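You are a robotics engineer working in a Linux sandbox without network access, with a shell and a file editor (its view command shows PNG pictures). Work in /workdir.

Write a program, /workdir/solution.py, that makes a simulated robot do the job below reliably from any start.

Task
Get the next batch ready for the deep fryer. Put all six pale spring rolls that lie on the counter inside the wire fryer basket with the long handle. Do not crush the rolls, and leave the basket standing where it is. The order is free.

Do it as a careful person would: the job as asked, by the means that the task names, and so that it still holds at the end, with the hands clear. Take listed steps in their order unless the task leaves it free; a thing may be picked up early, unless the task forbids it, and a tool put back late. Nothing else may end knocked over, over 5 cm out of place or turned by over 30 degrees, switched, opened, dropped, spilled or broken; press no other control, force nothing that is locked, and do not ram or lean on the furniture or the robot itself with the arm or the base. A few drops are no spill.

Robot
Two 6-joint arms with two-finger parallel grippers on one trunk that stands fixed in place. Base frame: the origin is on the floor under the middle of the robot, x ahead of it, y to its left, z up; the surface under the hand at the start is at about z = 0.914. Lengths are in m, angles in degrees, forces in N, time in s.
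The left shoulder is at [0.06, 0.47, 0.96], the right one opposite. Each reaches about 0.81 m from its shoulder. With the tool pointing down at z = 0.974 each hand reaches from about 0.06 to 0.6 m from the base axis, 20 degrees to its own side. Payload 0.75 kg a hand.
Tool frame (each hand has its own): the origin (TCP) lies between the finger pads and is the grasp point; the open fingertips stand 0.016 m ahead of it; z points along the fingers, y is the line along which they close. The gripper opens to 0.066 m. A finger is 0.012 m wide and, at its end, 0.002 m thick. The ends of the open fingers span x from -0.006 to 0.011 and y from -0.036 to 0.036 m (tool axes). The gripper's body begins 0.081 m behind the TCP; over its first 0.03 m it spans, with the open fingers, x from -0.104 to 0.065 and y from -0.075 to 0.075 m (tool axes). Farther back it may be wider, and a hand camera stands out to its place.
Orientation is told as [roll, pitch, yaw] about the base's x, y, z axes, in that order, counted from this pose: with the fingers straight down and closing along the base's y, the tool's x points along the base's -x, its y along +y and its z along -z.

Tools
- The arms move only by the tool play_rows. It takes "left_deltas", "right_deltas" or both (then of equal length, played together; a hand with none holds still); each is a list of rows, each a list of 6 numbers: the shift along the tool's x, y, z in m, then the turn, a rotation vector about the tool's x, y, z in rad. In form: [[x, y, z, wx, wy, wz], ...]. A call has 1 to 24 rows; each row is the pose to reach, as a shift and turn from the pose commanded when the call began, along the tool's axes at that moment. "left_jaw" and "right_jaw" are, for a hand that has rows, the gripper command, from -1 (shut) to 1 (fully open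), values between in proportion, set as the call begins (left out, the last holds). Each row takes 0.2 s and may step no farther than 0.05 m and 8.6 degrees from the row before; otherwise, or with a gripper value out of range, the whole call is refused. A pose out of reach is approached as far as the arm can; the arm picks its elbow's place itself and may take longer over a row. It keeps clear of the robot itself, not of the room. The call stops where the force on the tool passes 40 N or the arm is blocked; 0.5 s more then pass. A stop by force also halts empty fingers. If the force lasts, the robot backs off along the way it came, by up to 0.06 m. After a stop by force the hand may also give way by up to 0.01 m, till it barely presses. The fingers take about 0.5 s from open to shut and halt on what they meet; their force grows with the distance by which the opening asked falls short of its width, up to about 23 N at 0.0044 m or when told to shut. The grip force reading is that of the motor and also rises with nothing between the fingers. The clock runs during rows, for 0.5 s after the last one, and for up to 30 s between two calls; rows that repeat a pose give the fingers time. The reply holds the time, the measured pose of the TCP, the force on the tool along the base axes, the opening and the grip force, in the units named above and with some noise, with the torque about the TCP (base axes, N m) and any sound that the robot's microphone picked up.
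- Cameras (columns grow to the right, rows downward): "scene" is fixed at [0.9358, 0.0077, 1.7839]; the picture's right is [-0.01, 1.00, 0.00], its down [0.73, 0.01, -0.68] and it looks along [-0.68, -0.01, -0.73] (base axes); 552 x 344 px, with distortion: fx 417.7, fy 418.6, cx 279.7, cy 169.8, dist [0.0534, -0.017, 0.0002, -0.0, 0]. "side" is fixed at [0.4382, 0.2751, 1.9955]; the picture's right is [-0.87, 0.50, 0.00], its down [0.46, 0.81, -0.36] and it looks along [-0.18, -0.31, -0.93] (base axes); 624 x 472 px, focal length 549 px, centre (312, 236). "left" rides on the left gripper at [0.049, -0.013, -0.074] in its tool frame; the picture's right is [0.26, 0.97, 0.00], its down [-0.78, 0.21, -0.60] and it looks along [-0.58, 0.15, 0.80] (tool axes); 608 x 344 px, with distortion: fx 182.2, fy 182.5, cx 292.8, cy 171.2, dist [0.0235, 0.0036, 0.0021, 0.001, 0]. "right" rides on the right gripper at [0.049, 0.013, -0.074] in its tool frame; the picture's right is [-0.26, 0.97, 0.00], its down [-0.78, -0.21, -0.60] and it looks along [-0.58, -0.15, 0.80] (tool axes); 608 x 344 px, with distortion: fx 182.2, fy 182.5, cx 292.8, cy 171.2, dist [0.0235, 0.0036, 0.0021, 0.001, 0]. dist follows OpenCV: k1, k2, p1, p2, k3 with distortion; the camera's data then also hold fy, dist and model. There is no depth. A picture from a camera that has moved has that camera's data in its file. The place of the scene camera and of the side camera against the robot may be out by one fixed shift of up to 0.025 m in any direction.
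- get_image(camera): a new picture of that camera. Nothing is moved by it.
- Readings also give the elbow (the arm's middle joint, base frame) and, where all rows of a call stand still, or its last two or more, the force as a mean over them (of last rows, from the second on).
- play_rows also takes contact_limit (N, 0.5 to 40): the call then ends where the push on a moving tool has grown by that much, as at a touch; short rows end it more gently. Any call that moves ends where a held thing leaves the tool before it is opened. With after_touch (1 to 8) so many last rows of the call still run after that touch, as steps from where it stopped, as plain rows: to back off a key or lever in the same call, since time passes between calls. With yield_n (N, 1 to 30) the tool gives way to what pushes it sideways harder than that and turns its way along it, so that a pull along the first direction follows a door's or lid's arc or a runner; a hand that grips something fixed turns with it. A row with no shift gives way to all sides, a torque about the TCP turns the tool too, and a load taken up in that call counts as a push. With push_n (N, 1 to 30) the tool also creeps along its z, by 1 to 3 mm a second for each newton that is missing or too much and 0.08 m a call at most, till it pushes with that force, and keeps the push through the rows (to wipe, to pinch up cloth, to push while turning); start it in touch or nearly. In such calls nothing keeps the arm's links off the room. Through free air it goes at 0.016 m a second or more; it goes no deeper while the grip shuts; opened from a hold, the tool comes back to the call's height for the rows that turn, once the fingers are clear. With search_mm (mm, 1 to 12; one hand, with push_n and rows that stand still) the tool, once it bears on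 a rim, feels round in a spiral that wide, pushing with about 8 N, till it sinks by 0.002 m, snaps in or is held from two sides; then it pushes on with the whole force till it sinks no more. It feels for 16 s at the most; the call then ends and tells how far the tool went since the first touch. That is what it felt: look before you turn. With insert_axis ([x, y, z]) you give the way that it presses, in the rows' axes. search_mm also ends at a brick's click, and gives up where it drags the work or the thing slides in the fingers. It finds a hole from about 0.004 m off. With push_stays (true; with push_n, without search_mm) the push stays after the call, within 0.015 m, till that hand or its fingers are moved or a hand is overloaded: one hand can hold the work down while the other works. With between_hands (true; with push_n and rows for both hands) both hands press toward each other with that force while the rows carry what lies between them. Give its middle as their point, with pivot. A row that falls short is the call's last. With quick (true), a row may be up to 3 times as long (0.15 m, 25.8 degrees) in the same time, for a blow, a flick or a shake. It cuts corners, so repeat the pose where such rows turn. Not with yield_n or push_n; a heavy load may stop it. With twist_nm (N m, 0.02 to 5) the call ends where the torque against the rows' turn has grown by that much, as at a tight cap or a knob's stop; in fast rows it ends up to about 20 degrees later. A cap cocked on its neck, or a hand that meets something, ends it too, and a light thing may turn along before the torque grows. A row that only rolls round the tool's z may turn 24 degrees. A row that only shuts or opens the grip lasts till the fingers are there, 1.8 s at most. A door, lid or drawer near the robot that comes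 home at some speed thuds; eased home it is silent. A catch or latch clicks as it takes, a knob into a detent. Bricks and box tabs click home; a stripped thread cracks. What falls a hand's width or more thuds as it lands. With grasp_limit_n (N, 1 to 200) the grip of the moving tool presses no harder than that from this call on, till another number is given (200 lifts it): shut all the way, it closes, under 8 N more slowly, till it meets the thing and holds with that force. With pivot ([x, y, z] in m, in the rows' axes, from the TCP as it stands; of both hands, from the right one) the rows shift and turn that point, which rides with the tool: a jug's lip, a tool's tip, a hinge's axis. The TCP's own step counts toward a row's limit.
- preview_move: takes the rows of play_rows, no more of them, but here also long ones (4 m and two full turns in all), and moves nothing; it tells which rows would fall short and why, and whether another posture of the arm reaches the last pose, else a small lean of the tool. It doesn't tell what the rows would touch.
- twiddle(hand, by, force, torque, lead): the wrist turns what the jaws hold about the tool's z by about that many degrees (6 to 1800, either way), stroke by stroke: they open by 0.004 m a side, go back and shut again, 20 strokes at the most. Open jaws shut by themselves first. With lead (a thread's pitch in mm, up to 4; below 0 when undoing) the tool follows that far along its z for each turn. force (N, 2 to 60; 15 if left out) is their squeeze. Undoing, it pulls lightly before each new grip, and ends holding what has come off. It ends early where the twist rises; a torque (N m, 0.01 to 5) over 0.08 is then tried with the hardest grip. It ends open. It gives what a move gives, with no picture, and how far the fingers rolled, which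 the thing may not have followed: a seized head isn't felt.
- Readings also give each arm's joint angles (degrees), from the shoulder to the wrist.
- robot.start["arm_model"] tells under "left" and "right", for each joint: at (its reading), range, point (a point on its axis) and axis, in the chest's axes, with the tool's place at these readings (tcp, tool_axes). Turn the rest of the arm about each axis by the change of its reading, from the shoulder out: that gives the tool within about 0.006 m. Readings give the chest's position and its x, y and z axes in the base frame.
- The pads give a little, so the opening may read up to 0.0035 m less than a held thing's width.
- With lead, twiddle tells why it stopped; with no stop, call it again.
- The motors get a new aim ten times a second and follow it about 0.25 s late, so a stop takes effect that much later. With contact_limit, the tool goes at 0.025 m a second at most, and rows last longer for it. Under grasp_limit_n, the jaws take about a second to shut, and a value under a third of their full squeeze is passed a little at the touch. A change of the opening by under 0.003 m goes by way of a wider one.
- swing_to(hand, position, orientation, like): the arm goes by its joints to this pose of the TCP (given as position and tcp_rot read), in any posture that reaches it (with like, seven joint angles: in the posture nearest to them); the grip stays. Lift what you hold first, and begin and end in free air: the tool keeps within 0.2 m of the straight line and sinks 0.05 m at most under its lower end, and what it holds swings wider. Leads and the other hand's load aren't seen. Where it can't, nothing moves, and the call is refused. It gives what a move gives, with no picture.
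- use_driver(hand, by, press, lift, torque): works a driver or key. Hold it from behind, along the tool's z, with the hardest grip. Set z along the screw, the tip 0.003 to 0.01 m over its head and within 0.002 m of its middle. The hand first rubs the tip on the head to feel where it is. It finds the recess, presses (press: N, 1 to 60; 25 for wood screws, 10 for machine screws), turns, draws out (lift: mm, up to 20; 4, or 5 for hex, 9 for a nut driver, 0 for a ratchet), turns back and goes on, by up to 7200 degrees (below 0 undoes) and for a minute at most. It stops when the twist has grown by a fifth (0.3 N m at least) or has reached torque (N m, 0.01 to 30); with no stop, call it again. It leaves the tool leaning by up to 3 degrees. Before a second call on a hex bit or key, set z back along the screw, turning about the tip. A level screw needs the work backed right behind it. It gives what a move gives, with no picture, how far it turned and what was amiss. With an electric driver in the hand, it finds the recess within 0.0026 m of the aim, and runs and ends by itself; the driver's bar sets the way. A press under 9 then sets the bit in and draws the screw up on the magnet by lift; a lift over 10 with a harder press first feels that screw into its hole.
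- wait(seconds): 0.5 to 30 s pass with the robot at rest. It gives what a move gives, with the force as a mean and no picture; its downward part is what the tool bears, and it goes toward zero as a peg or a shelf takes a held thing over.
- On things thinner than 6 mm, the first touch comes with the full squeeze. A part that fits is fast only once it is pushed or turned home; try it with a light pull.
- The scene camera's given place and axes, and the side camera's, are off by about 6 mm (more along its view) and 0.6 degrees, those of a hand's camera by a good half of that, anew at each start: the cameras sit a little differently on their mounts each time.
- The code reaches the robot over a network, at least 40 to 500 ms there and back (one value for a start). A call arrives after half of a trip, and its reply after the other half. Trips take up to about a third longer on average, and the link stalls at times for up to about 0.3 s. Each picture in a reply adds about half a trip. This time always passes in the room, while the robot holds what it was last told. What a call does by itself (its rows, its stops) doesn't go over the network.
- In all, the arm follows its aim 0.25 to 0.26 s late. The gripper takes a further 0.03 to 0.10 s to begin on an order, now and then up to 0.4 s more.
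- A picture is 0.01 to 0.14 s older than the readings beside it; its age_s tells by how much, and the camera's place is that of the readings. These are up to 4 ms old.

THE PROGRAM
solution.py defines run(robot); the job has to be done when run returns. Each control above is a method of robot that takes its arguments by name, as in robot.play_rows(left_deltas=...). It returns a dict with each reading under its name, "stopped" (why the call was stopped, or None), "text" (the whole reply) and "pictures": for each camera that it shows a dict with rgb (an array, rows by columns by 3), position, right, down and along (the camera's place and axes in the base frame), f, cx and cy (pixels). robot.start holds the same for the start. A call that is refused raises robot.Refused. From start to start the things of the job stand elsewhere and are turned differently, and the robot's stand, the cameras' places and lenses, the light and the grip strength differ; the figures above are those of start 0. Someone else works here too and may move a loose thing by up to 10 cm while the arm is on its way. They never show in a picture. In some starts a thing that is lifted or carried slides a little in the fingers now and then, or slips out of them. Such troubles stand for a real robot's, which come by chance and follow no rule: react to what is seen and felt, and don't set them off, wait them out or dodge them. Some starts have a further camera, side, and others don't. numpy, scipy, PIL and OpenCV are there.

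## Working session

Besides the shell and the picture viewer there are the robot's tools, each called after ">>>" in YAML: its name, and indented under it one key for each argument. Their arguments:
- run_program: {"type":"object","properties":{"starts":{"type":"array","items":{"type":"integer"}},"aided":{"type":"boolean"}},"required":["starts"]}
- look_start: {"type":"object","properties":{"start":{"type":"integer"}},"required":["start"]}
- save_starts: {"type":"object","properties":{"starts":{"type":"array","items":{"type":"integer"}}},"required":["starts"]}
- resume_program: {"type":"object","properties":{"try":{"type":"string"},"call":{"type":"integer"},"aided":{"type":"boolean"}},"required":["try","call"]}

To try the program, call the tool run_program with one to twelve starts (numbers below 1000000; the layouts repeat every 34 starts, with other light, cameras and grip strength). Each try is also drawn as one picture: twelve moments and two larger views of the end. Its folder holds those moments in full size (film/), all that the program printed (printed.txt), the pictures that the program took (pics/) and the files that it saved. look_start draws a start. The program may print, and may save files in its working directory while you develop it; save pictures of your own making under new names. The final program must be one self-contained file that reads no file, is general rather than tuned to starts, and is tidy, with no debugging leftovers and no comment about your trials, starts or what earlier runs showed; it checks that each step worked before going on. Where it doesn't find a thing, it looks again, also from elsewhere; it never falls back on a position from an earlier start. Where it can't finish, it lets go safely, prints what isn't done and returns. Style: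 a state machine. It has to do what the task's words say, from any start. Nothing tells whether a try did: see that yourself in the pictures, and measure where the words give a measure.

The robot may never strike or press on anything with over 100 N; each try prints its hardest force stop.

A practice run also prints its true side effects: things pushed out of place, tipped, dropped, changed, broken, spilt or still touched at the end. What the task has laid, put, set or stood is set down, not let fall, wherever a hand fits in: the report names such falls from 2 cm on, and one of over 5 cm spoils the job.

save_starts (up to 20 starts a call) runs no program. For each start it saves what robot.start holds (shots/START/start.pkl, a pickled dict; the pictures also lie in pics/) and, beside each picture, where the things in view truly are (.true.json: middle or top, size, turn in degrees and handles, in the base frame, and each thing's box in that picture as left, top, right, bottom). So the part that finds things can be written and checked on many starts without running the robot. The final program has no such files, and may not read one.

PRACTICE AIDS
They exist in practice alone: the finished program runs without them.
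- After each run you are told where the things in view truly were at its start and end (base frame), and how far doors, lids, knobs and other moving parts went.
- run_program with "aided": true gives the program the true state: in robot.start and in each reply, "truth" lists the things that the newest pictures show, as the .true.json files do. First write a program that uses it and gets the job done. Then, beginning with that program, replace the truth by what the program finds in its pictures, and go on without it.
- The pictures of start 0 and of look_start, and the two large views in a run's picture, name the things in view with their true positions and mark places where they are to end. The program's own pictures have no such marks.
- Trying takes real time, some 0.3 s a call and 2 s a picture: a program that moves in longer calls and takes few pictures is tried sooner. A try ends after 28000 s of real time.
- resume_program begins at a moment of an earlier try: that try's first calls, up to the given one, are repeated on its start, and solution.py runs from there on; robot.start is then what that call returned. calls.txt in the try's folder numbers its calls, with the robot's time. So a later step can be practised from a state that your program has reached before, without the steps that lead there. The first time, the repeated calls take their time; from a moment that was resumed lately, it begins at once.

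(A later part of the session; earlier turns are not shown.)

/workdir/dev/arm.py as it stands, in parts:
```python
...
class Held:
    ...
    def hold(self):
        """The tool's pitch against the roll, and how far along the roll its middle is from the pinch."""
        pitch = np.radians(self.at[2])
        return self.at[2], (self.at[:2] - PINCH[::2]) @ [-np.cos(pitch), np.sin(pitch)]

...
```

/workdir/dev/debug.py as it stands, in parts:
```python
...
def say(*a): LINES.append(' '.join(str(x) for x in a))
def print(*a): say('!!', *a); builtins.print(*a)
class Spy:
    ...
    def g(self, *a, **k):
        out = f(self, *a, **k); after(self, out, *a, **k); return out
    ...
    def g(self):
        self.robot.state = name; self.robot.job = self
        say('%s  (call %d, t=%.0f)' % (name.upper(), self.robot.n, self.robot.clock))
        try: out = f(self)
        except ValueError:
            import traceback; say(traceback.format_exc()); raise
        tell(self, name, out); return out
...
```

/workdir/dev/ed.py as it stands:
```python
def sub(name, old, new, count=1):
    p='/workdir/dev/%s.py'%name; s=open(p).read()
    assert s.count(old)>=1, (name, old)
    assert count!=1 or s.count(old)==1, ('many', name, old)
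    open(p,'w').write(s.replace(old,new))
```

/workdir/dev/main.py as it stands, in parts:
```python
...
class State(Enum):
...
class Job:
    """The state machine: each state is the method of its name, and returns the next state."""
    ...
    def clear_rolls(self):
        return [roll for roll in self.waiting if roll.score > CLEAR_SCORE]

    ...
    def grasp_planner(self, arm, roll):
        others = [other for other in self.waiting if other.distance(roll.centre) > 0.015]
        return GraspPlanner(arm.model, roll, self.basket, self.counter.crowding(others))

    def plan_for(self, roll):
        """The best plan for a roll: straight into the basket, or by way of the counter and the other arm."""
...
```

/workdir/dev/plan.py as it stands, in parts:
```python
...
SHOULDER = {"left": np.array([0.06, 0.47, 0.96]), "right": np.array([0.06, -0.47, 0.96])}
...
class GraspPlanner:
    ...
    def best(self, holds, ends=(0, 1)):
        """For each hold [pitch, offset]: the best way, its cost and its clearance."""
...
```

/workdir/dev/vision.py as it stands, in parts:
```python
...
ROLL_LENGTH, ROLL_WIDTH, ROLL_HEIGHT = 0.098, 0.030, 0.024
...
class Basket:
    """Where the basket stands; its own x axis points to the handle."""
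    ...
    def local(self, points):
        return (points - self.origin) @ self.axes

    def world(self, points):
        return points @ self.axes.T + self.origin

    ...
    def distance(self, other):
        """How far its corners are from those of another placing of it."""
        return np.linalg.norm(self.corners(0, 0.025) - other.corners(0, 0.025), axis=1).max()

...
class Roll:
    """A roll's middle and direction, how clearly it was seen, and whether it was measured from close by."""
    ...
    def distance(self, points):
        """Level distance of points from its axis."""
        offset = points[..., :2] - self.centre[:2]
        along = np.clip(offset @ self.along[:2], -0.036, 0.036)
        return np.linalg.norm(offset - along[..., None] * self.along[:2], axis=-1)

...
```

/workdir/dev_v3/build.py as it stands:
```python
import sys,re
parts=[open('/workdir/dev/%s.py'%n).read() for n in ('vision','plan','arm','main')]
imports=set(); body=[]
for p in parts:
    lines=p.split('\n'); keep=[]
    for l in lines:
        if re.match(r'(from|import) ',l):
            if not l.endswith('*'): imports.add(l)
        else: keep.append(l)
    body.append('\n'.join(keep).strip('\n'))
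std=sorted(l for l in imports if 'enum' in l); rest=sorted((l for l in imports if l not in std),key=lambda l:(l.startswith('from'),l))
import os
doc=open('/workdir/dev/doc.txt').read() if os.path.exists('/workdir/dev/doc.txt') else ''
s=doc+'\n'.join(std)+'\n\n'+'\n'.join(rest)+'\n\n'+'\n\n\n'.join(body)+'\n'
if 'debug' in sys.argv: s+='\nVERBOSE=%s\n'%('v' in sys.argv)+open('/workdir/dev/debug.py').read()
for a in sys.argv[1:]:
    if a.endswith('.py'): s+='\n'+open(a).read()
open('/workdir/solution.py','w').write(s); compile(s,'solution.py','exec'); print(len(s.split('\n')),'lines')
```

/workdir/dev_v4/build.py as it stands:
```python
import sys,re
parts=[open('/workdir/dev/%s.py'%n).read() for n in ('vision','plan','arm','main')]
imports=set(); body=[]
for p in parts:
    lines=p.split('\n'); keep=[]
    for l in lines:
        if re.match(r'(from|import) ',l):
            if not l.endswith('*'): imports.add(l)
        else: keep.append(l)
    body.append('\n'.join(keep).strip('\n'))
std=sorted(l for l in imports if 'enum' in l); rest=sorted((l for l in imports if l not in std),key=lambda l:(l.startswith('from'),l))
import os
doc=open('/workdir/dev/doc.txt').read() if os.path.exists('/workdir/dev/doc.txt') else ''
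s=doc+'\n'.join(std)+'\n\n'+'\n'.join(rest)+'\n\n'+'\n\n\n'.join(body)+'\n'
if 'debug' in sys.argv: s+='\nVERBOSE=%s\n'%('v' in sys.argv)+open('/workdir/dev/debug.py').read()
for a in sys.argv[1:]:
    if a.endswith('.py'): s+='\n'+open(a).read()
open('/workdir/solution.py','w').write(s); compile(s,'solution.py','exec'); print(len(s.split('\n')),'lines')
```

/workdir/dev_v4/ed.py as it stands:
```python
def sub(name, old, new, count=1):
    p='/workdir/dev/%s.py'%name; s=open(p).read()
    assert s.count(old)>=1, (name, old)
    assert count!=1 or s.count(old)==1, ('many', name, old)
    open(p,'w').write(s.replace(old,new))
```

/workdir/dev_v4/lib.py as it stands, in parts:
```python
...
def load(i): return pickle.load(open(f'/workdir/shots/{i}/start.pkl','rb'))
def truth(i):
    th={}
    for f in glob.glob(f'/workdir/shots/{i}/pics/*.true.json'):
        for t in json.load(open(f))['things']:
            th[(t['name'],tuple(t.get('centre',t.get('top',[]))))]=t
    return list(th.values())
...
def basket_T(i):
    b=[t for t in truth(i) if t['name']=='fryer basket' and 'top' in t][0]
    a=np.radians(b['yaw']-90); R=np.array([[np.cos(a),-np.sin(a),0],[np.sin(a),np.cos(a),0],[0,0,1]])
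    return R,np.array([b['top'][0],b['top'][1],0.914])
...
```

```bash
cd /workdir; cat dev/x_trouble.py; cat dev/lib.py | head -30
```

```text
# ---- development only: emulated troubles, by spoiling what the program believes or by opening the hand
SCN = {2676: {('approach', 1): ('spoil_roll', 0.05, 0.06, 30), ('grasp', 2): ('spoil_roll', 0, 0.03, 0), ('carry', 3): ('slip', 0.3), ('carry', 5): ('slip', 1.0)}, 2376: {('carry', 3): ('spoil_basket', 0.05, -0.04, 10), ('approach', 5): ('spoil_basket', -0.03, 0.03, 0)}, 2459: {('carry', 2): ('spoil_basket', 0, 0.02, 0), ('carry', 5): ('spoil_basket', -0.07, -0.06, -8), ('grasp', 1): ('spoil_roll', 0.012, 0.012, 15)}, 2609: {('carry', 2): ('drop_at', 0, 0.108, 0), ('carry', 5): ('slip', 0.0)}, 2270: {('carry', 1): ('drop_at', 0.03, 0.145, 90), ('carry', 6): ('slip', 0.6)}, 2548: {('carry', 3): ('slip', 0.5), ('carry', 6): ('slip', 0.75), ('approach', 2): ('spoil_roll', 0, 0.035, -20)}, 2883: {('carry', 1): ('slip', 0.85), ('carry', 4): ('slip', 0.15), ('choose', 6): ('spoil_basket', 0.08, 0.0, 0)}, 2511: {('carry', 7): ('slip', 0.4), ('carry', 2): ('slip', 0.65), ('carry', 4): ('spoil_basket', -0.04, 0.04, 12)}}
def scenario(j):
    if not hasattr(j, 'scn'):
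        key = sum(t['centre'][0] for t in j.robot.start['truth'] if t['name'] == 'spring roll') * 1000
        j.scn = dict(SCN[min(SCN, key=lambda k: abs(k - key))]); j.count = {}; say('SCENARIO', j.scn)
    return j.scn
def spoil_basket(j, dx, dy, dh):
    old = j.basket; new = Basket(old.origin[0] + dx, old.origin[1] + dy, old.heading + dh)
    j.laid = [Roll(new.world(old.local(r.centre)), r.heading + dh) for r in j.laid]; j.basket = j.guess = new
    for c in j.cameras: c.basket = new
def spoil_roll(j, al, ac, dh):
    r = j.plan.roll; new = Roll(r.centre + al * r.along + ac * np.cross(UP, r.along), r.heading + dh, r.score, r.exact)
    j.waiting = [o for o in j.waiting if o.distance(r.centre) > 0.015] + [new]; j.plan.roll = new
def let_go(j):
    j.arm.jaw(0.05); j.arm.jaw(0, 5); raise Stopped('emulated slip')
def slip(j, share):
    a = j.arm; pl = SetDownPlanner(a.model, a.margin, j.basket, j.laid, a.held.middle())
    p, f = (v[0] for v in pl.pose(j.plan.place[None])[:2]); goal = a.model.joints(p, f)[0]
    goal = goal + a.headroom(goal[None], j.basket)[0] * RAISE
    q = a.joints + share * (goal - a.joints); a.travel(q + a.headroom(q[None], j.basket)[0] * RAISE, j.basket); let_go(j)
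def drop_at(j, u, v, heading):
    a = j.arm; c = j.basket.world(np.array([u, v * np.sign(SHOULDER[a.side][1]), 0.0])); best = None
    for end in (0, 180):
        f, _ = grip_frame(j.basket.heading + heading + end, 0, 0.0, a.held.at[2]); p = c + [0, 0, 0.125] - f @ a.held.middle()
        s = a.model.strain(p, f) + 1e-5 * abs(a.model.joints(p, f)[0][5])
        if best is None or s < best[0]: best = s, p, f
    a.travel(a.model.joints(*best[1:])[0], j.basket); let_go(j)
def hook(name):
    f = getattr(Job, name)
    def g(j):
        scn = scenario(j); j.count[name] = j.count.get(name, 0) + 1
        if (name, j.count[name]) in scn:
            what, *args = scn[name, j.count[name]]; say('TROUBLE', name, what, args); globals()[what](j, *args)
        return f(j)
    setattr(Job, name, g)
for n in ('approach', 'grasp', 'carry', 'choose'): hook(n)
import pickle, json, glob, numpy as np, cv2
from scipy.spatial.transform import Rotation as Rot
def load(i): return pickle.load(open(f'/workdir/shots/{i}/start.pkl','rb'))
def truth(i):
    th={}
    for f in glob.glob(f'/workdir/shots/{i}/pics/*.true.json'):
        for t in json.load(open(f))['things']:
            th[(t['name'],tuple(t.get('centre',t.get('top',[]))))]=t
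    return list(th.values())
def proj(p,P,dR=None,dt=None):
    R=np.array([p['right'],p['down'],p['along']],float); c=np.array(p['position'],float)
    if dR is not None: R=R@dR.T
    if dt is not None: c=c+dt
    q=(np.asarray(P,float)-c)@R.T
    x=q[...,0]/q[...,2]; y=q[...,1]/q[...,2]
    d=p.get('dist',[0]*5); r2=x*x+y*y; k=1+d[0]*r2+d[1]*r2*r2+d[4]*r2**3
    xd=x*k+2*d[2]*x*y+d[3]*(r2+2*x*x); yd=y*k+d[2]*(r2+2*y*y)+2*d[3]*x*y
    return np.stack([p['f']*xd+p['cx'],p.get('fy',p['f'])*yd+p['cy']],-1)
def crop(p,box,k):
    im=p['rgb'][box[1]:box[3],box[0]:box[2],::-1]
    return cv2.resize(im,None,fx=k,fy=k,interpolation=cv2.INTER_CUBIC)
def basket_T(i):
    b=[t for t in truth(i) if t['name']=='fryer basket' and 'top' in t][0]
    a=np.radians(b['yaw']-90); R=np.array([[np.cos(a),-np.sin(a),0],[np.sin(a),np.cos(a),0],[0,0,1]])
    return R,np.array([b['top'][0],b['top'][1],0.914])
def basket_lines():
    L=[]
    C=[(1,1),(1,-1),(-1,-1),(-1,1),(1,1)]
    for a,b in zip(C,C[1:]):
        for z in (0.105,0.002): L.append(([a[0]*.112,a[1]*.087,z],[b[0]*.112,b[1]*.087,z]))
```

```bash
cd /workdir; cat > dev/t_wall.py <<'E'
import sys; sys.path.insert(0,'dev')
from lib import *
from main import *
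np.set_printoptions(precision=0,suppress=True,linewidth=200)
class R:
    class Refused(Exception): pass
    def __init__(s,i): s.start=load(i)
j=Job(R(0))
for bx,by in ((.44,0),(.52,-.04),(.36,.05)):
    j.basket=Basket(bx,by,0)
    print('basket',bx,by)
    for name,u,v,h in [('par',u,.104+g,0) for u in (-.06,.05) for g in (0,.005,.01)]+[('perp',0,.14,90),('45',0,.135,45),('-45',0,.135,-45),('20',0,.119,20),('-20',0,.119,-20),('front',-.13,.02,90),('front',-.14,.02,90),('frontperp',-.165,.02,0),('back',.14,.06,90),('back',.17,.06,0),('back',.18,.0,90)]:
        roll=Roll(j.basket.world(np.array([u,v,.012])),h); j.waiting=[roll]; j.counter.bare[:]=(j.counter.cells[...,0]>.25)
        p=j.plan_for(roll); w,c,g=j.grasp_planner(p.arm,roll).best([p.hold])
        print('  ',name,u,round(v,3),p.arm.side,'cost %.0f'%(p.cost*1e3),'relay' if p.spot else '',w[0]*[1,1,1e3,1e3,1,1e3],'grasp %.0f gap %.0f'%(c[0]*1e3,g[0]*1e3),flush=True)
E
OMP_NUM_THREADS=1 timeout 570 python3 dev/t_wall.py
```

```text
basket 0.44 0
   par -0.06 0.104 left cost 90  [  0. -32.  40.   5.  -0.  -2.] grasp 76 gap 7
   par -0.06 0.109 left cost 70  [  0. -32.  40.   0.   0. -12.] grasp 56 gap 6
   par -0.06 0.114 left cost 57  [  0. -28.  40.   0.   0.  -1.] grasp 43 gap 7
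   par 0.05 0.104 left cost 90  [  0. -32.  40.   5.  -0. -10.] grasp 77 gap 7
   par 0.05 0.109 left cost 69  [  0. -32.  40.   0.   0.  -8.] grasp 56 gap 6
   par 0.05 0.114 left cost 57  [  0. -28.  40.   0.   0.  -5.] grasp 43 gap 7
   perp 0 0.14 left cost 12  [  1.   0.  62.   0.  15. -19.] grasp 2 gap 18
   45 0 0.135 left cost 29  [ 1.  0. 50. -4. 35.  2.] grasp 10 gap 12
   -45 0 0.135 left cost 25  [ 0.  0. 62.  0. 35.  1.] grasp 10 gap 8
   20 0 0.119 left cost 53  [  0. -24.  40.   0.  -2. -27.] grasp 37 gap 10
   -20 0 0.119 left cost 60  [  0. -20.  40.   0.  20.   9.] grasp 41 gap 8
   front -0.13 0.02 left cost 89  [ 1. 32. 40. -5.  0. -4.] grasp 76 gap 8
   front -0.14 0.02 right cost 54  [  0. -28.  40.   0.   0.  -5.] grasp 41 gap 8
   frontperp -0.165 0.02 left cost 12  [  0.   0.  62.   0.  20. -12.] grasp 2 gap 30
   back 0.14 0.06 left cost 65  [ 1.  0. 40.  5. 50. 27.] grasp 41 gap 6
   back 0.17 0.06 left cost 482  [  0. -32.  40.   5.  15.   8.] grasp 454 gap -2
   back 0.18 0.0 left cost 529  [ 1. 24. 50.  4. 50. 27.] grasp 505 gap -11
basket 0.52 -0.04
   par -0.06 0.104 left cost 106  [  0. -32.  40.   5.   0. -20.] grasp 78 gap 7
   par -0.06 0.109 left cost 87 relay [  0. -32.  40.   0.   0.   0.] grasp 55 gap 6
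   par -0.06 0.114 left cost 75 relay [  0. -28.  40.   0.   0.   0.] grasp 43 gap 7
   par 0.05 0.104 left cost 125  [  0. -32.  40.   5.  10.  -9.] grasp 95 gap 6
   par 0.05 0.109 left cost 105  [  0. -32.  40.   0.  10. -10.] grasp 76 gap 5
   par 0.05 0.114 left cost 87  [  0. -32.  40.   0.  14.  -9.] grasp 59 gap 9
   perp 0 0.14 left cost 30  [  1.   0.  62.   0.  30. -14.] grasp 6 gap 36
   45 0 0.135 left cost 56  [  0. -16.  50.  -4.  -0. -14.] grasp 25 gap 7
   -45 0 0.135 left cost 43  [ 0.  0. 62.  0. 39.  4.] grasp 9 gap 15
   20 0 0.119 left cost 67  [  0. -24.  40.   0.   0. -23.] grasp 37 gap 8
   -20 0 0.119 left cost 73  [  0. -24.  40.   0.  25.  -9.] grasp 50 gap 8
   front -0.13 0.02 right cost 92  [  0. -32.  40.   5.   2.  -4.] grasp 77 gap 8
   front -0.14 0.02 right cost 57  [  0. -28.  40.   0.   2.  -4.] grasp 42 gap 7
   frontperp -0.165 0.02 right cost 14  [  0.   0.  62.   0.  20. -20.] grasp 3 gap 22
   back 0.14 0.06 left cost 167  [ 1. 32. 40.  0. 45. 25.] grasp 123 gap 7
   back 0.17 0.06 left cost 740  [  0. -32.  62.   0.  41.  27.] grasp 704 gap -34
   back 0.18 0.0 right cost 1115  [  0. -32.  50.   4.  50.  27.] grasp 1076 gap -18
basket 0.36 0.05
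   par -0.06 0.104 left cost 86  [  0. -32.  40.   5.   0. -12.] grasp 77 gap 7
   par -0.06 0.109 left cost 64  [  0. -32.  40.   0.   0.  -9.] grasp 56 gap 6
   par -0.06 0.114 left cost 53  [  0. -28.  40.   0.   0. -11.] grasp 44 gap 7
   par 0.05 0.104 left cost 85  [  0. -32.  40.   5.   0.   2.] grasp 76 gap 7
   par 0.05 0.109 left cost 65  [  0. -32.  40.   0.  -0.  -9.] grasp 56 gap 6
   par 0.05 0.114 left cost 53  [  0. -28.  40.   0.  -0. -12.] grasp 44 gap 7
   perp 0 0.14 left cost 10  [ 1.  0. 62.  0.  5. -1.] grasp 1 gap 13
   45 0 0.135 left cost 19  [ 1.  0. 62.  0. 20. 22.] grasp 6 gap 7
   -45 0 0.135 left cost 19  [ 0.  0. 62.  0. 20. 27.] grasp 6 gap 11
   20 0 0.119 left cost 45  [  0. -24.  40.   0.  -1. -27.] grasp 37 gap 10
   -20 0 0.119 left cost 49  [  0. -20.  40.   0.   5.  27.] grasp 35 gap 7
   front -0.13 0.02 left cost 85  [ 1. 32. 40. -5.  0.  4.] grasp 76 gap 8
   front -0.14 0.02 left cost 50  [ 1. 28. 40.  0. -0.  4.] grasp 41 gap 8
   frontperp -0.165 0.02 left cost 9  [ 0.  0. 62.  0.  9.  3.] grasp 1 gap 19
   back 0.14 0.06 left cost 62  [ 1.  0. 40.  5. 50. 27.] grasp 39 gap 6
   back 0.17 0.06 left cost 54  [  0. -32.  40.  -5.   0. -18.] grasp 45 gap 10
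   back 0.18 0.0 left cost 87  [  1. -16.  40.   0.  50.  19.] grasp 66 gap 9
```

```bash
cd /workdir; python3 - <<'E'
import sys; sys.path.insert(0,'dev')
from ed import sub
sub('main','''                if self.guess is not self.basket or seen.basket.distance(self.basket) > 0.013:
''','''                if seen.basket.distance(self.basket) > (0.013 if self.guess is self.basket else 0.007):
''')
E
cat > dev/x_wall.py <<'E'
# ---- development only: the last roll of each side is first laid against the basket's wall
SPOTS = [(-0.03, .106, 0), (0.0, .111, 0), (-0.02, .121, 20), (0.02, .106, 0), (0, .137, 45), (-0.132, .02, 90), (-0.02, .121, -20), (0, .142, 90)]
_carry = Job.carry
def carry_wall(j):
    if not hasattr(j, 'walled'):
        j.walled = []; j.key = int(round(sum(t['centre'][0] for t in j.robot.start['truth'] if t['name'] == 'spring roll') * 1000))
    sign = np.sign(SHOULDER[j.arm.side][1])
    mine = [r for r in j.clear_rolls() if j.basket.local(r.centre)[1] * sign > 0]
    if j.arm.side not in j.walled and not mine:
        u, v, h = SPOTS[(j.key + len(j.walled) * 3) % len(SPOTS)]; j.walled.append(j.arm.side)
        j.plan.spot = Roll(j.basket.world(np.array([u, v * sign, ROLL_HEIGHT / 2])), j.basket.heading + h * sign)
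        c = j.grasp_planner(j.arm, j.plan.spot).best([j.arm.held.hold()])
        say('WALL', u, v, h, c)
        if c[1][0] < 0.2: return State.LAY_ASIDE
        j.plan.spot = None
    return _carry(j)
Job.carry = carry_wall
E
python3 dev/build.py debug v dev/x_wall.py; python3 - <<'E'
import sys; sys.path.insert(0,'dev')
from lib import *
for i in range(34):
    k=int(round(sum(t['centre'][0] for t in truth(i) if t['name']=='spring roll')*1000)); print(i,k%8,(k+3)%8,basket_T(i)[1][:2], len([t for t in truth(i) if t['name']=='spring roll']))
E
```

```text
1656 lines
0 0 3 [ 0.419 -0.004] 6
1 3 6 [ 0.44 -0.05] 6
2 4 7 [ 0.49 -0.05] 6
3 4 7 [0.488 0.019] 6
4 2 5 [ 0.525 -0.003] 6
5 0 3 [0.494 0.029] 6
6 2 5 [0.491 0.027] 6
7 0 3 [0.44 0.05] 6
8 3 6 [0.44 0.05] 6
9 3 6 [0.469 0.006] 6
10 3 6 [0.44  0.023] 6
11 4 7 [0.439 0.007] 6
12 4 7 [0.44 0.  ] 6
13 1 4 [0.502 0.017] 6
14 0 3 [0.39 0.  ] 6
15 0 3 [ 0.52  -0.044] 6
16 7 2 [ 0.49 -0.05] 6
17 4 7 [0.44 0.05] 6
18 0 3 [0.49 0.  ] 6
19 4 7 [0.54 0.  ] 6
20 3 6 [0.39 0.  ] 6
21 1 4 [0.447 0.051] 6
22 6 1 [0.345 0.016] 6
23 7 2 [0.491 0.015] 6
24 1 4 [ 0.419 -0.029] 6
25 2 5 [ 0.495 -0.108] 6
26 4 7 [ 0.452 -0.012] 6
27 6 1 [ 0.401 -0.049] 6
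28 0 3 [0.49 0.  ] 6
29 3 6 [ 0.415 -0.013] 6
30 4 7 [0.469 0.024] 6
31 2 5 [ 0.535 -0.014] 6
32 7 2 [0.513 0.018] 6
33 7 2 [0.49 0.1 ] 6
```

>>> run_program:
  starts: [34,69,74,81,90,91]
  aided: true

```text
start 34: the program ran to its end; ended at 457 s after 240 calls; force stops 0; side effects: spring roll was let fall 3 cm into its place; picture: runs/021_start34/film.png
truly, at the start (base frame, m): spring roll middle [0.406, -0.195, 0.926], turned 57.0 degrees; fryer basket top [0.419, -0.004, 0.918], turned 85.0 degrees; spring roll middle [0.42, -0.318, 0.925], turned 104.0 degrees; spring roll middle [0.319, -0.335, 0.926], turned -108.0 degrees; spring roll middle [0.476, 0.185, 0.926], turned -94.0 degrees; spring roll middle [0.294, 0.172, 0.926], turned -79.0 degrees; spring roll middle [0.405, 0.216, 0.927], turned -127.0 degrees; tea towel middle [0.399, 0.41, 0.917], its own corners [[0.304, 0.272, 0.915], [0.31, 0.271, 0.917], [0.31, 0.281, 0.918], [0.307, 0.283, 0.919]], 26% lying open; trivet middle [0.44, 0.72, 0.923], turned -90.0 degrees; raw chicken nugget middle [0.6, -0.47, 0.933], turned -89.0 degrees; kitchen scale tare button middle [0.569, 0.275, 0.933], slid to -0.0 (shut 0.0, open 0.002); raw chicken nugget middle [0.642, -0.436, 0.933], turned 94.0 degrees; raw chicken nugget middle [0.642, -0.504, 0.933], turned -93.0 degrees; dinner plate middle [0.665, -0.47, 0.926], turned -90.0 degrees; kitchen scale middle [0.655, 0.33, 0.923], turned -90.0 degrees
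truly, at the end (base frame, m): spring roll middle [0.455, -0.017, 0.951], turned 88.0 degrees; fryer basket top [0.419, -0.004, 0.918], turned 85.0 degrees; spring roll middle [0.423, -0.005, 0.932], turned 87.0 degrees; spring roll middle [0.397, 0.008, 0.93], turned -93.0 degrees; spring roll middle [0.448, -0.018, 0.93], turned -93.0 degrees; spring roll middle [0.476, 0.004, 0.934], turned -93.0 degrees; spring roll middle [0.503, -0.019, 0.931], turned -93.0 degrees; tea towel middle [0.399, 0.41, 0.917], its own corners [[0.304, 0.272, 0.915], [0.31, 0.271, 0.917], [0.31, 0.281, 0.918], [0.307, 0.283, 0.919]], 26% lying open; trivet middle [0.44, 0.72, 0.923], turned -90.0 degrees; raw chicken nugget middle [0.6, -0.47, 0.933], turned -89.0 degrees; kitchen scale tare button middle [0.569, 0.275, 0.933], slid to -0.0 (shut 0.0, open 0.002); raw chicken nugget middle [0.642, -0.436, 0.933], turned 94.0 degrees; raw chicken nugget middle [0.642, -0.504, 0.933], turned -93.0 degrees; dinner plate middle [0.665, -0.47, 0.926], turned -90.0 degrees
truly, parts that move: kitchen scale tare button slides from 0 (shut) to 2 (open) mm: -0 at the start, -0 to -0 on the way, -0 at the end; left cupboard door turns from 0 (shut) to 108 (open) degrees: 0 at the start, 0 to 0 on the way, 0 at the end
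Done: 6 rolls are in the basket.

start 69: the program ran to its end; ended at 550 s after 252 calls; force stops 0; side effects: none; picture: runs/021_start69/film.png
truly, at the start (base frame, m): spring roll middle [0.544, -0.177, 0.926], turned 171.0 degrees; fryer basket top [0.44, -0.05, 0.918], turned 90.0 degrees; spring roll middle [0.453, -0.291, 0.925], turned 124.0 degrees; spring roll middle [0.392, -0.411, 0.926], turned -89.0 degrees; spring roll middle [0.515, 0.11, 0.926], turned 93.0 degrees; spring roll middle [0.422, 0.108, 0.926], turned 72.0 degrees; spring roll middle [0.325, 0.101, 0.927], turned -146.0 degrees; tea towel middle [0.399, 0.36, 0.917], its own corners [[0.304, 0.222, 0.915], [0.31, 0.221, 0.917], [0.31, 0.231, 0.918], [0.307, 0.233, 0.919]], 26% lying open; trivet middle [0.44, 0.67, 0.923], turned -90.0 degrees; raw chicken nugget middle [0.6, -0.52, 0.933], turned -89.0 degrees; raw chicken nugget middle [0.642, -0.486, 0.933], turned 94.0 degrees; raw chicken nugget middle [0.642, -0.554, 0.933], turned -93.0 degrees; kitchen scale tare button middle [0.569, 0.225, 0.933], slid to -0.0 (shut 0.0, open 0.002); dinner plate middle [0.665, -0.52, 0.926], turned -90.0 degrees
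truly, at the end (base frame, m): spring roll middle [0.418, -0.055, 0.932], turned 91.0 degrees; fryer basket top [0.44, -0.05, 0.918], turned 90.0 degrees; spring roll middle [0.39, -0.037, 0.929], turned 92.0 degrees; spring roll middle [0.472, -0.07, 0.943], turned -79.0 degrees; spring roll middle [0.539, -0.056, 0.935], turned 91.0 degrees; spring roll middle [0.444, -0.052, 0.93], turned 91.0 degrees; spring roll middle [0.496, -0.065, 0.931], turned -61.0 degrees; tea towel middle [0.399, 0.36, 0.917], its own corners [[0.304, 0.222, 0.915], [0.31, 0.221, 0.917], [0.31, 0.231, 0.918], [0.307, 0.233, 0.919]], 26% lying open; raw chicken nugget middle [0.6, -0.52, 0.933], turned -89.0 degrees; raw chicken nugget middle [0.642, -0.486, 0.933], turned 94.0 degrees; raw chicken nugget middle [0.642, -0.554, 0.933], turned -93.0 degrees; kitchen scale tare button middle [0.569, 0.225, 0.933], slid to -0.0 (shut 0.0, open 0.002); dinner plate middle [0.665, -0.52, 0.926], turned -90.0 degrees
truly, parts that move: kitchen scale tare button slides from 0 (shut) to 2 (open) mm: -0 at the start, -0 to -0 on the way, -0 at the end; left cupboard door turns from 0 (shut) to 108 (open) degrees: 0 at the start, 0 to 0 on the way, 0 at the end
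Done: 6 rolls are in the basket.

start 74: the program ran to its end; ended at 540 s after 261 calls; force stops 0; side effects: none; picture: runs/021_start74/film.png
truly, at the start (base frame, m): spring roll middle [0.523, -0.292, 0.926], turned -118.0 degrees; fryer basket top [0.491, 0.027, 0.918], turned 94.0 degrees; spring roll middle [0.498, -0.143, 0.925], turned 92.0 degrees; spring roll middle [0.388, -0.235, 0.926], turned -128.0 degrees; spring roll middle [0.63, 0.258, 0.926], turned -175.0 degrees; spring roll middle [0.47, 0.26, 0.926], turned -90.0 degrees; spring roll middle [0.373, 0.282, 0.927], turned -152.0 degrees; tea towel middle [0.449, 0.46, 0.917], its own corners [[0.354, 0.322, 0.915], [0.36, 0.321, 0.917], [0.36, 0.331, 0.918], [0.357, 0.333, 0.919]], 26% lying open; kitchen scale tare button middle [0.619, 0.325, 0.933], slid to -0.0 (shut 0.0, open 0.002); raw chicken nugget middle [0.65, -0.42, 0.933], turned -89.0 degrees; trivet middle [0.49, 0.77, 0.923], turned -90.0 degrees
truly, at the end (base frame, m): spring roll middle [0.547, 0.039, 0.93], turned -99.0 degrees; fryer basket top [0.495, 0.027, 0.918], turned 94.0 degrees; spring roll middle [0.537, 0.069, 0.953], turned -30.0 degrees; spring roll middle [0.517, 0.054, 0.93], turned -101.0 degrees; spring roll middle [0.522, -0.003, 0.944], turned 55.0 degrees; spring roll middle [0.475, 0.033, 0.933], turned 107.0 degrees; spring roll middle [0.452, 0.011, 0.931], turned -74.0 degrees; tea towel middle [0.449, 0.46, 0.917], its own corners [[0.354, 0.322, 0.915], [0.36, 0.321, 0.917], [0.36, 0.331, 0.918], [0.357, 0.333, 0.919]], 26% lying open; kitchen scale tare button middle [0.619, 0.325, 0.933], slid to -0.0 (shut 0.0, open 0.002); raw chicken nugget middle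 [0.65, -0.42, 0.933], turned -89.0 degrees; trivet middle [0.49, 0.77, 0.923], turned -90.0 degrees
truly, parts that move: kitchen scale tare button slides from 0 (shut) to 2 (open) mm: -0 at the start, -0 to -0 on the way, -0 at the end
Done: 6 rolls are in the basket.

start 81: the program ran to its end; ended at 446 s after 224 calls; force stops 0; side effects: none; picture: runs/021_start81/film.png
truly, at the start (base frame, m): spring roll middle [0.497, -0.242, 0.926], turned 82.0 degrees; fryer basket top [0.502, 0.017, 0.918], turned 91.0 degrees; spring roll middle [0.417, -0.214, 0.925], turned 111.0 degrees; spring roll middle [0.31, -0.209, 0.926], turned 85.0 degrees; spring roll middle [0.618, 0.244, 0.926], turned -9.0 degrees; spring roll middle [0.419, 0.269, 0.926], turned -88.0 degrees; spring roll middle [0.46, 0.167, 0.927], turned 172.0 degrees; tea towel middle [0.399, 0.46, 0.917], its own corners [[0.304, 0.322, 0.915], [0.31, 0.321, 0.917], [0.31, 0.331, 0.918], [0.307, 0.333, 0.919]], 26% lying open; raw chicken nugget middle [0.6, -0.42, 0.933], turned -89.0 degrees; kitchen scale tare button middle [0.569, 0.325, 0.933], slid to -0.0 (shut 0.0, open 0.002); trivet middle [0.44, 0.77, 0.923], turned -90.0 degrees; raw chicken nugget middle [0.642, -0.454, 0.933], turned -93.0 degrees; raw chicken nugget middle [0.642, -0.386, 0.933], turned 94.0 degrees; kitchen scale middle [0.655, 0.38, 0.923], turned -90.0 degrees; dinner plate middle [0.665, -0.42, 0.926], turned -90.0 degrees
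truly, at the end (base frame, m): spring roll middle [0.554, 0.033, 0.93], turned 91.0 degrees; fryer basket top [0.502, 0.017, 0.918], turned 91.0 degrees; spring roll middle [0.544, 0.032, 0.95], turned 91.0 degrees; spring roll middle [0.524, 0.03, 0.93], turned 93.0 degrees; spring roll middle [0.486, 0.001, 0.93], turned -89.0 degrees; spring roll middle [0.507, 0.007, 0.948], turned 91.0 degrees; spring roll middle [0.471, 0.024, 0.952], turned -36.0 degrees; tea towel middle [0.399, 0.46, 0.917], its own corners [[0.304, 0.322, 0.915], [0.31, 0.321, 0.917], [0.31, 0.331, 0.918], [0.307, 0.333, 0.919]], 26% lying open; kitchen scale tare button middle [0.569, 0.325, 0.933], slid to -0.0 (shut 0.0, open 0.002); raw chicken nugget middle [0.6, -0.42, 0.933], turned -89.0 degrees; trivet middle [0.44, 0.77, 0.923], turned -90.0 degrees; raw chicken nugget middle [0.642, -0.454, 0.933], turned -93.0 degrees; raw chicken nugget middle [0.642, -0.386, 0.933], turned 94.0 degrees; kitchen scale middle [0.655, 0.38, 0.923], turned -90.0 degrees
truly, parts that move: kitchen scale tare button slides from 0 (shut) to 2 (open) mm: -0 at the start, -0 to -0 on the way, -0 at the end; left cupboard door turns from 0 (shut) to 108 (open) degrees: 0 at the start, 0 to 0 on the way, 0 at the end
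Done: 6 rolls are in the basket.

start 90: the program ran to its end; ended at 474 s after 259 calls; force stops 0; side effects: none; picture: runs/021_start90/film.png
truly, at the start (base frame, m): spring roll middle [0.482, -0.153, 0.926], turned 168.0 degrees; fryer basket top [0.345, 0.016, 0.918], turned 88.0 degrees; spring roll middle [0.4, -0.24, 0.925], turned 173.0 degrees; spring roll middle [0.28, -0.295, 0.926], turned 156.0 degrees; spring roll middle [0.452, 0.178, 0.926], turned 21.0 degrees; spring roll middle [0.37, 0.21, 0.926], turned -90.0 degrees; spring roll middle [0.286, 0.232, 0.927], turned 169.0 degrees; tea towel middle [0.349, 0.41, 0.917], its own corners [[0.254, 0.272, 0.915], [0.26, 0.271, 0.917], [0.26, 0.281, 0.918], [0.257, 0.283, 0.919]], 26% lying open; raw chicken nugget middle [0.55, -0.47, 0.933], turned -89.0 degrees; trivet middle [0.39, 0.72, 0.923], turned -90.0 degrees; kitchen scale tare button middle [0.519, 0.275, 0.933], slid to -0.0 (shut 0.0, open 0.002); raw chicken nugget middle [0.592, -0.504, 0.933], turned -93.0 degrees; raw chicken nugget middle [0.592, -0.436, 0.933], turned 94.0 degrees; dinner plate middle [0.615, -0.47, 0.926], turned -90.0 degrees; kitchen scale middle [0.605, 0.33, 0.923], turned -90.0 degrees; raw chicken nugget middle [0.641, -0.505, 0.932], turned 87.0 degrees
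truly, at the end (base frame, m): spring roll middle [0.354, 0.023, 0.931], turned -87.0 degrees; fryer basket top [0.345, 0.019, 0.918], turned 87.0 degrees; spring roll middle [0.328, 0.008, 0.929], turned -87.0 degrees; spring roll middle [0.383, 0.026, 0.93], turned 93.0 degrees; spring roll middle [0.3, 0.009, 0.93], turned 92.0 degrees; spring roll middle [0.365, 0.023, 0.955], turned 78.0 degrees; spring roll middle [0.269, 0.014, 0.931], turned 92.0 degrees; tea towel middle [0.349, 0.41, 0.917], its own corners [[0.254, 0.272, 0.915], [0.26, 0.271, 0.917], [0.26, 0.281, 0.918], [0.257, 0.283, 0.919]], 26% lying open; raw chicken nugget middle [0.55, -0.47, 0.933], turned -89.0 degrees; kitchen scale tare button middle [0.519, 0.275, 0.933], slid to -0.0 (shut 0.0, open 0.002); raw chicken nugget middle [0.592, -0.504, 0.933], turned -93.0 degrees; raw chicken nugget middle [0.592, -0.436, 0.933], turned 94.0 degrees; dinner plate middle [0.615, -0.47, 0.926], turned -90.0 degrees; kitchen scale middle [0.605, 0.33, 0.923], turned -90.0 degrees; raw chicken nugget middle [0.641, -0.505, 0.932], turned 87.0 degrees; raw chicken nugget middle [0.64, -0.436, 0.933], turned -87.0 degrees
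truly, parts that move: kitchen scale tare button slides from 0 (shut) to 2 (open) mm: -0 at the start, -0 to -0 on the way, -0 at the end
Done: 6 rolls are in the basket.

start 91: the program ran to its end; ended at 487 s after 262 calls; force stops 0; side effects: none; picture: runs/021_start91/film.png
truly, at the start (base frame, m): spring roll middle [0.585, -0.224, 0.926], turned 80.0 degrees; fryer basket top [0.491, 0.015, 0.918], turned 87.0 degrees; spring roll middle [0.559, -0.127, 0.925], turned 170.0 degrees; spring roll middle [0.441, -0.226, 0.926], turned -80.0 degrees; spring roll middle [0.611, 0.191, 0.926], turned 158.0 degrees; spring roll middle [0.513, 0.231, 0.926], turned 98.0 degrees; spring roll middle [0.434, 0.192, 0.927], turned -111.0 degrees; tea towel middle [0.499, 0.46, 0.917], its own corners [[0.404, 0.322, 0.915], [0.41, 0.321, 0.917], [0.41, 0.331, 0.918], [0.407, 0.333, 0.919]], 26% lying open; trivet middle [0.54, 0.77, 0.923], turned -90.0 degrees
truly, at the end (base frame, m): spring roll middle [0.505, 0.029, 0.93], turned 70.0 degrees; fryer basket top [0.491, 0.015, 0.918], turned 87.0 degrees; spring roll middle [0.483, 0.054, 0.95], turned -38.0 degrees; spring roll middle [0.567, 0.02, 0.93], turned -106.0 degrees; spring roll middle [0.513, 0.004, 0.949], turned 73.0 degrees; spring roll middle [0.535, 0.018, 0.932], turned 74.0 degrees; spring roll middle [0.461, 0.001, 0.931], turned -114.0 degrees; tea towel middle [0.499, 0.46, 0.917], its own corners [[0.404, 0.322, 0.915], [0.41, 0.321, 0.917], [0.41, 0.331, 0.918], [0.407, 0.333, 0.919]], 26% lying open
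truly, parts that move: kitchen scale tare button slides from 0 (shut) to 2 (open) mm: -0 at the start, -0 to -0 on the way, -0 at the end
Done: 6 rolls are in the basket.
```

```bash
cd /workdir; for s in 34 69 74 81 90 91; do echo "=== $s"; grep -v "follow\|waiting\|cal " runs/021_start$s/trace.txt | grep -A22 "WALL" | grep "WALL\|sight\|way \|close\|held\|BASKET\|plan\|stopped" | cut -c1-150 | sed 's/score 1.00 //; s/  */ /g'; done
```

```text
=== 34
WALL -0.03 0.106 0 (array([[ 0. , -32. , 0. , 0. , 22.9, -0. ]]), array([0.1]), array([0.]))
 held 101 [15.6 0.3 22.9] slid 0.0 w 0.0260 true [17.2 0.6 -1. ]
 plan left [398.3 109.3] [ 45.4 -13.2 -129.3 -1.1 31.2 3. 0. -26.7] cost 75
 sight 112 [397.2 110.8] -5 al -2 ac -1 z 0 yaw -0 tilt 0
 way [ 0. -32. 40. 0. 0. -26.7] cost,gap [51.8 10.1]
 sight 117 [398.6 110.8] -6 al -3 ac -1 z 0 yaw 1 tilt 0
 close 120 -> 0.0239 4.4 N
 held 124 [26.5 13.9 0.1] slid 0.0 w 0.0239 true [30.5 -0.7 12.3]
 plan right [ 325. -328.7] [-16.6 10. 90.1 -1.3 1.3 3. 13.5 -7.5] cost 13
 sight 140 [ 317.3 -334.2] 71 al -0 ac -2 z 0 yaw 1 tilt 0
 way [ 0. 0. 62. 0. 13.5 -7.5] cost,gap [ 1. 164.3]
WALL 0.02 0.106 0 (array([[ 0., 32., 0., -0., 12., 0.]]), array([0.1]), array([0.]))
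 held 203 [-22.3 9.6 12. ] slid 0.0 w 0.0230 true [-19.9 0. 9.2]
 plan right [ 432. -112.1] [ 30.8 -10.7 84.1 -10.7 -24.2 3. 0.1 -18.6] cost 106
 sight 214 [ 423.4 -115.5] -7 al 3 ac 1 z 0 yaw 2 tilt 0
 way [ 0. 32. 40. 0. 0.1 -18.6] cost,gap [51.8 7.3]
 sight 219 [ 429. -116.] -6 al -3 ac 1 z 0 yaw 1 tilt 0
 close 222 -> 0.0216 5.3 N
 held 226 [14.6 11.8 0.9] slid 0.0 w 0.0216 true [16.4 0.4 11.1]
=== 69
WALL 0.02 0.106 0 (array([[ 0. , -32. , 0. , 0. , 21.6, -0. ]]), array([0.1]), array([0.]))
 held 102 [17.8 -0.4 21.6] slid 0.0 w 0.0234 true [14.8 3. 2.2]
 plan left [457. 57.9] [ 57.8 -11.7 -113.2 -9.6 45.2 3. 0. -14. ] cost 91
 sight 113 [456.9 62.7] -0 al 0 ac -1 z 0 yaw -1 tilt 2
 way [ 0. -32. 40. 0. 0. -14.] cost,gap [50. 9.8]
 sight 118 [455.9 62.2] -1 al 1 ac -0 z 0 yaw -0 tilt 2
 close 121 -> 0.0223 4.8 N
 held 125 [18.7 12.6 0.8] slid 0.0 w 0.0223 true [19.8 0.1 12.4]
 plan right [ 393.7 -411.7] [ 41.7 -9.2 85.7 -3.8 -22.1 3. 7. -17.6] cost 17
 sight 141 [ 393.1 -409.3] 92 al -2 ac 1 z 0 yaw -1 tilt 0
 way [ 0. 0. 62. 0. 7. -17.6] cost,gap [ 1.9 160.9]
WALL -0.02 0.121 -20 (array([[ 0. , 32. , 0. , 0. , 0.3, -0. ]]), array([0.1]), array([0.]))
 held 215 [13.2 11.1 0.3] slid 0.0 w 0.0226 true [14.2 -0.5 11.7]
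 plan right [ 419.1 -169.7] [-29. -9.8 -74.4 8.3 -0.9 3. 0.1 18.6] cost 61
 sight 226 [ 420.9 -168.8] 19 al -2 ac 2 z 0 yaw 1 tilt 1
 way [ 0. 28. 40. 0. 0.1 18.6] cost,gap [40.1 11.1]
 sight 231 [ 420.8 -168.9] 20 al -2 ac 2 z 0 yaw 0 tilt 1
 close 234 -> 0.0225 5.5 N
 held 238 [-15.8 12.3 1. ] slid 0.0 w 0.0226 true [-12.7 1.3 13.6]
=== 74
WALL -0.02 0.121 20 (array([[ 1. , -28. , 0. , 0. , 16.8, -0. ]]), array([0.1]), array([0.]))
 held 108 [15.7 3.7 16.8] slid 0.0 w 0.0229 true [12.2 3.1 3.7]
 plan right [486.3 -94.8] [ 28.3 19.9 -39.2 0.7 36.2 5. 5.5 26.8] cost 74
 sight 119 [483.9 -94.9] 165 al 2 ac 2 z -1 yaw -1 tilt 1
 way [ 0. -20. 40. 0. 5.5 26.8] cost,gap [33.3 10.5]
 sight 124 [484. -95.4] 164 al 2 ac 1 z -1 yaw -0 tilt 1
 close 127 -> 0.0229 4.2 N
 held 132 [-25.5 13.9 5.4] slid 0.0 w 0.0233 true [-25.4 -3.5 10. ]
 plan left [377.5 281.8] [-34. -13.2 -69.4 -9.5 -19.5 3.1 18.3 -15.5] cost 36
 sight 148 [372.4 282.6] 27 al 0 ac -1 z 1 yaw 1 tilt 0
 way [ 1. 0. 62. 0. 18.3 -15.5] cost,gap [ 1.9 94.8]
WALL -0.132 0.02 90 (array([[ 1. , 32. , 0. , 0. , -7.7, -0. ]]), array([0.1]), array([0.]))
 held 220 [15.6 7.5 -7.7] slid 0.0 w 0.0266 true [14.4 -3. 6.7]
 plan left [357.7 39.3] [ 3.7 12.4 -61. -24.5 11.9 3. 0. -14.5] cost 85
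 sight 231 [357.7 37.1] 94 al 1 ac 5 z 2 yaw -0 tilt 41
 way [ 1. 32. 40. 0. 0. -14.5] cost,gap [50.7 8.4]
 sight 236 [356.6 38.2] 95 al 0 ac 4 z 2 yaw -1 tilt 41
 close 239 -> 0.0244 5.2 N
 held 243 [17.6 13.7 0.5] slid 0.0 w 0.0244 true [19.1 -2.1 10.3]
 BASKET MOVED [500.5 28.8] 3.9 [([0.495, 0.027], 4.0)]
=== 81
WALL 0.0 0.111 0 (array([[ 0., 32., 0., 0., 31., -0.]]), array([0.4]), array([-0.]))
 held 101 [23.9 -5.4 31. ] slid 0.0 w 0.0237 true [23. 0.6 -4.9]
 plan left [614. 242.] [-26.3 -11.1 -82.8 -11.8 -9.5 3. 26.8 -22.4] cost 32
 sight 117 [618.7 243.2] 170 al 1 ac -1 z 0 yaw 1 tilt 2
 way [ 1. 0. 62. 0. 26.8 -22.4] cost,gap [ 5.7 57.4]
 sight 121 [619.8 243.1] 171 al 2 ac -1 z 0 yaw 0 tilt 2
 close 124 -> 0.0240 3.4 N
 held 128 [25.7 1. 17.2] slid 13.4 w 0.0231 true [25.2 -1.9 3.7]
 held 130 [25.7 1. 17.2] slid 0.0 w 0.0231 true [25.3 -1.3 4.9]
WALL 0 0.137 45 (array([[ 0. , -8. , 0. , 0. , -10.3, -0. ]]), array([0.]), array([0.]))
 held 187 [ 18.7 10.7 -10.3] slid 0.0 w 0.0255 true [18.5 2.2 10.5]
 plan left [497.2 154.4] [-24.5 13.2 -35.1 -32.5 3.6 3.5 -5.2 -26.9] cost 64
 sight 198 [500.9 153.3] 44 al 1 ac 2 z 1 yaw 2 tilt 0
 way [ 0. -12. 40. 0. -5.2 -26.9] cost,gap [21.4 12.2]
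 sight 203 [502.5 154.8] 44 al -2 ac 2 z 1 yaw 2 tilt 0
 close 206 -> 0.0261 4.5 N
 held 210 [27. 10.5 -5.2] slid 0.0 w 0.0261 true [30.1 -0.1 9. ]
=== 90
WALL -0.02 0.121 -20 (array([[ 0. , 32. , 0. , 0. , 5.1, -0. ]]), array([0.1]), array([0.]))
 held 110 [38.3 -2.6 16.4] slid 17.2 w 0.0228 true [32.1 -2.1 8.2]
 held 112 [38.3 -2.6 16.4] slid 0.0 w 0.0228 true [32.4 -1.8 8. ]
 plan right [327.8 -88.9] [11. 10.3 76. 1.6 -0.2 3. 7.9 20.7] cost 79
 sight 123 [327.6 -94.6] 11 al -2 ac -0 z 0 yaw 1 tilt 0
 way [ 0. 28. 40. 0. 7.9 20.7] cost,gap [46.2 9. ]
 sight 128 [328.1 -94.6] 10 al -2 ac 0 z 0 yaw 2 tilt 0
 close 131 -> 0.0228 4.3 N
 held 135 [-18.9 16.7 8.3] slid 0.0 w 0.0229 true [-13.9 2.2 16.6]
 plan left [286.1 230.4] [-64.1 -9.3 -90. -5.3 -23.7 6.3 6.2 -4.3] cost 26
 sight 151 [290.1 233.7] 168 al 4 ac 3 z 1 yaw 1 tilt 0
 way [ 1. 0. 50. -4. 6.2 -4.3] cost,gap [ 2.5 41. ]
WALL 0.0 0.111 0 (array([[ 0. , -32. , 0. , 0. , -4.3, -0. ]]), array([0.1]), array([0.]))
 held 221 [26.7 7.5 -4.3] slid 0.0 w 0.0236 true [27.5 -1.6 9.7]
 plan left [350.7 132.6] [ -38.2 -5.7 -106.5 1.1 -3.5 3. 0.1 8.9] cost 67
 sight 233 [352. 133.2] -1 al -1 ac -0 z 1 yaw -0 tilt 41
 way [ 1. 28. 40. 0. 0.1 8.9] cost,gap [40.7 7.9]
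 sight 238 [352.3 134. ] -2 al -1 ac -1 z 1 yaw 1 tilt 41
 close 241 -> 0.0225 4.8 N
 held 245 [-5.4 11.6 -0.8] slid 0.0 w 0.0226 true [-6.6 -0. 10.6]
=== 91
WALL 0 0.142 90 (array([[ 1. , -4. , 0.1, -0. , 7.3, -0. ]]), array([0.]), array([0.]))
 held 106 [15.1 9.1 3.8] slid 3.9 w 0.0228 true [12.4 2.4 12. ]
 plan right [ 488. -126.9] [ 27.7 15.6 85.4 -6.4 -20.5 3. 32.2 -20.3] cost 33
 sight 117 [ 495.5 -127.9] -92 al -3 ac -2 z -1 yaw -0 tilt 1
 way [ 1. 0. 62. 0. 32.2 -20.3] cost,gap [ 7.3 31.2]
 sight 121 [ 494.7 -143.6] -93 al -19 ac -1 z -1 yaw 1 tilt 1
 sight 124 [ 495.5 -128.6] -93 al -4 ac -2 z -1 yaw 1 tilt 1
 sight 127 [ 494.9 -142.9] -94 al -18 ac -2 z -1 yaw 2 tilt 1
 plan left [515.5 230.9] [ 36. 6.8 -81.6 -4.6 34.9 3.2 13.9 -18.7] cost 23
 sight 134 [515. 230.3] 97 al 1 ac 2 z 0 yaw 1 tilt 0
 way [ 1. 0. 62. 0. 13.9 -18.7] cost,gap [ 2.2 41.7]
 sight 138 [515.1 230.5] 97 al 1 ac 2 z 0 yaw 1 tilt 0
 close 141 -> 0.0265 4.8 N
 held 145 [20. -2.9 13.8] slid 0.0 w 0.0262 true [20.7 -0.5 -2.6]
WALL -0.02 0.121 20 (array([[ 0. , -24. , 0. , 0. , 2.3, -0. ]]), array([0.]), array([0.]))
 held 197 [29.2 0.9 2.3] slid 0.0 w 0.0257 true [28.8 0.9 -0.3]
 plan left [482.9 138.7] [-24.5 -37.2 24.6 -22.9 -27.4 4.4 -9.8 -8.2] cost 81
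 sight 208 [485.7 139.3] 16 al -4 ac -0 z 1 yaw 1 tilt 0
 way [ 0. -20. 40. 0. -9.8 -8.2] cost,gap [34.7 7.9]
 sight 213 [485.6 137.6] 16 al -3 ac 1 z 1 yaw 1 tilt 0
 close 216 -> 0.0245 4.0 N
 held 220 [10.7 10.5 -9.6] slid 0.0 w 0.0245 true [14.8 0.1 9.9]
 plan right [ 494.9 -142.9] [-10.8 34.6 -36.5 -37. 34. 3. -12.8 -17.2] cost 52
 sight 236 [ 497. -124.9] -93 al 0 ac -3 z -1 yaw 1 tilt 1
 way [ 0. 0. 62. 0. -12.8 -17.2] cost,gap [ 1.9 25.8]
```

```bash
cd /workdir; cat dev/t_sight.py; cat dev/rep.py; cat dev/show.py
```

```text
from rep import *
run=sys.argv[1]; ns=[int(a) for a in sys.argv[2:]]; rng=np.random.default_rng(0); ims=[]
for e,a,view in entries('runs/'+run):
    if e['n'] in ns:
        v=view(); b=Basket(*e['basket']); signs=v.signs(np.maximum(v.basket_outline(b),a.fingers()))
        t=min(true_rolls(e),key=lambda t:np.linalg.norm(t['centre']-a.model.pose(v.joints)[0])); r=trace_roll(v,signs,Roll([*t['centre'][:2],ROLL_Z],t['yaw']),rng)
        inner=v.outline(r.body()); ring=v.outline(r.body([1.2,1.7,1.7]))-inner
        print(e['n'],[round(float((m*signs).sum()/((m*np.abs(signs)).sum()+1)),2) for m in (inner,ring)],sample(signs,v.project(r.spine())).mean(),(r.centre-t['centre'])*1e3)
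        im=e['pic']['rgb'][:,:,::-1].copy(); s=cv2.cvtColor((127+127*signs).astype(np.uint8),cv2.COLOR_GRAY2BGR)
        cv2.drawContours(s,cv2.findContours(inner.astype(np.uint8),0,1)[0],-1,(0,0,255)); ims+=[im,s]
cv2.imwrite('dev/c.png',tile(ims,2))
# replay helpers: rebuild arms/views from a run's log.pkl
import sys; sys.path.insert(0,'/workdir/dev')
from lib import *
from arm import *
np.set_printoptions(precision=1,suppress=True,linewidth=200)
class Fake:
    def __init__(s,start): s.start=start
    def get_image(s,camera): return dict(pictures={camera:s.pic})
def entries(run):
    D=pickle.load(open(run+'/log.pkl','rb')); f=Fake(D['start']); arms={s:Arm(f,s) for s in SHOULDER}
    for e in D['log']:
        a=arms.get(e['cam'])
        def view(e=e,a=a):
            if a:
                a.model=Kinematics(a.side,a.home,e['errors']); a.width=e['width']; f.pic=e['pic']; return a.look()
            v=View(e['pic'])
            if e['fixed']: v.position,v.axes=e['fixed'][:2]
            return v
        yield e,a,view
def true_rolls(e): return [t for t in (e['truth'] or []) if t['name']=='spring roll']
import sys; sys.path.insert(0,'dev')
from lib import *
L=pickle.load(open(sys.argv[1]+'/log.pkl','rb'))['log']
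cols=int(sys.argv[2]); sel=sys.argv[3:]
ims=[]
for e in L:
    if str(e['n']) in sel or (e['state'] in sel and e['cam'] in ('left','right')) or e['state']+':'+e['cam'] in sel:
        im=e['pic']['rgb'][:,:,::-1].copy(); cv2.putText(im,'%d %s %s'%(e['n'],e['state'],e['cam']),(5,im.shape[0]-8),0,.55,(0,255,255)); ims.append(im)
cv2.imwrite('dev/c.png',tile(ims[:12],cols))
```

```bash
cd /workdir; python3 dev/t_sight.py 021_start91 121 124 127
```

```text
121 [1.0, -0.92] 0.8888889 [ 0.9 -3.4  1. ]
124 [0.98, -0.93] 0.8888889 [ 1.2 -3.   1. ]
127 [0.99, -0.92] 0.8888889 [ 1.1 -4.1  1. ]
```

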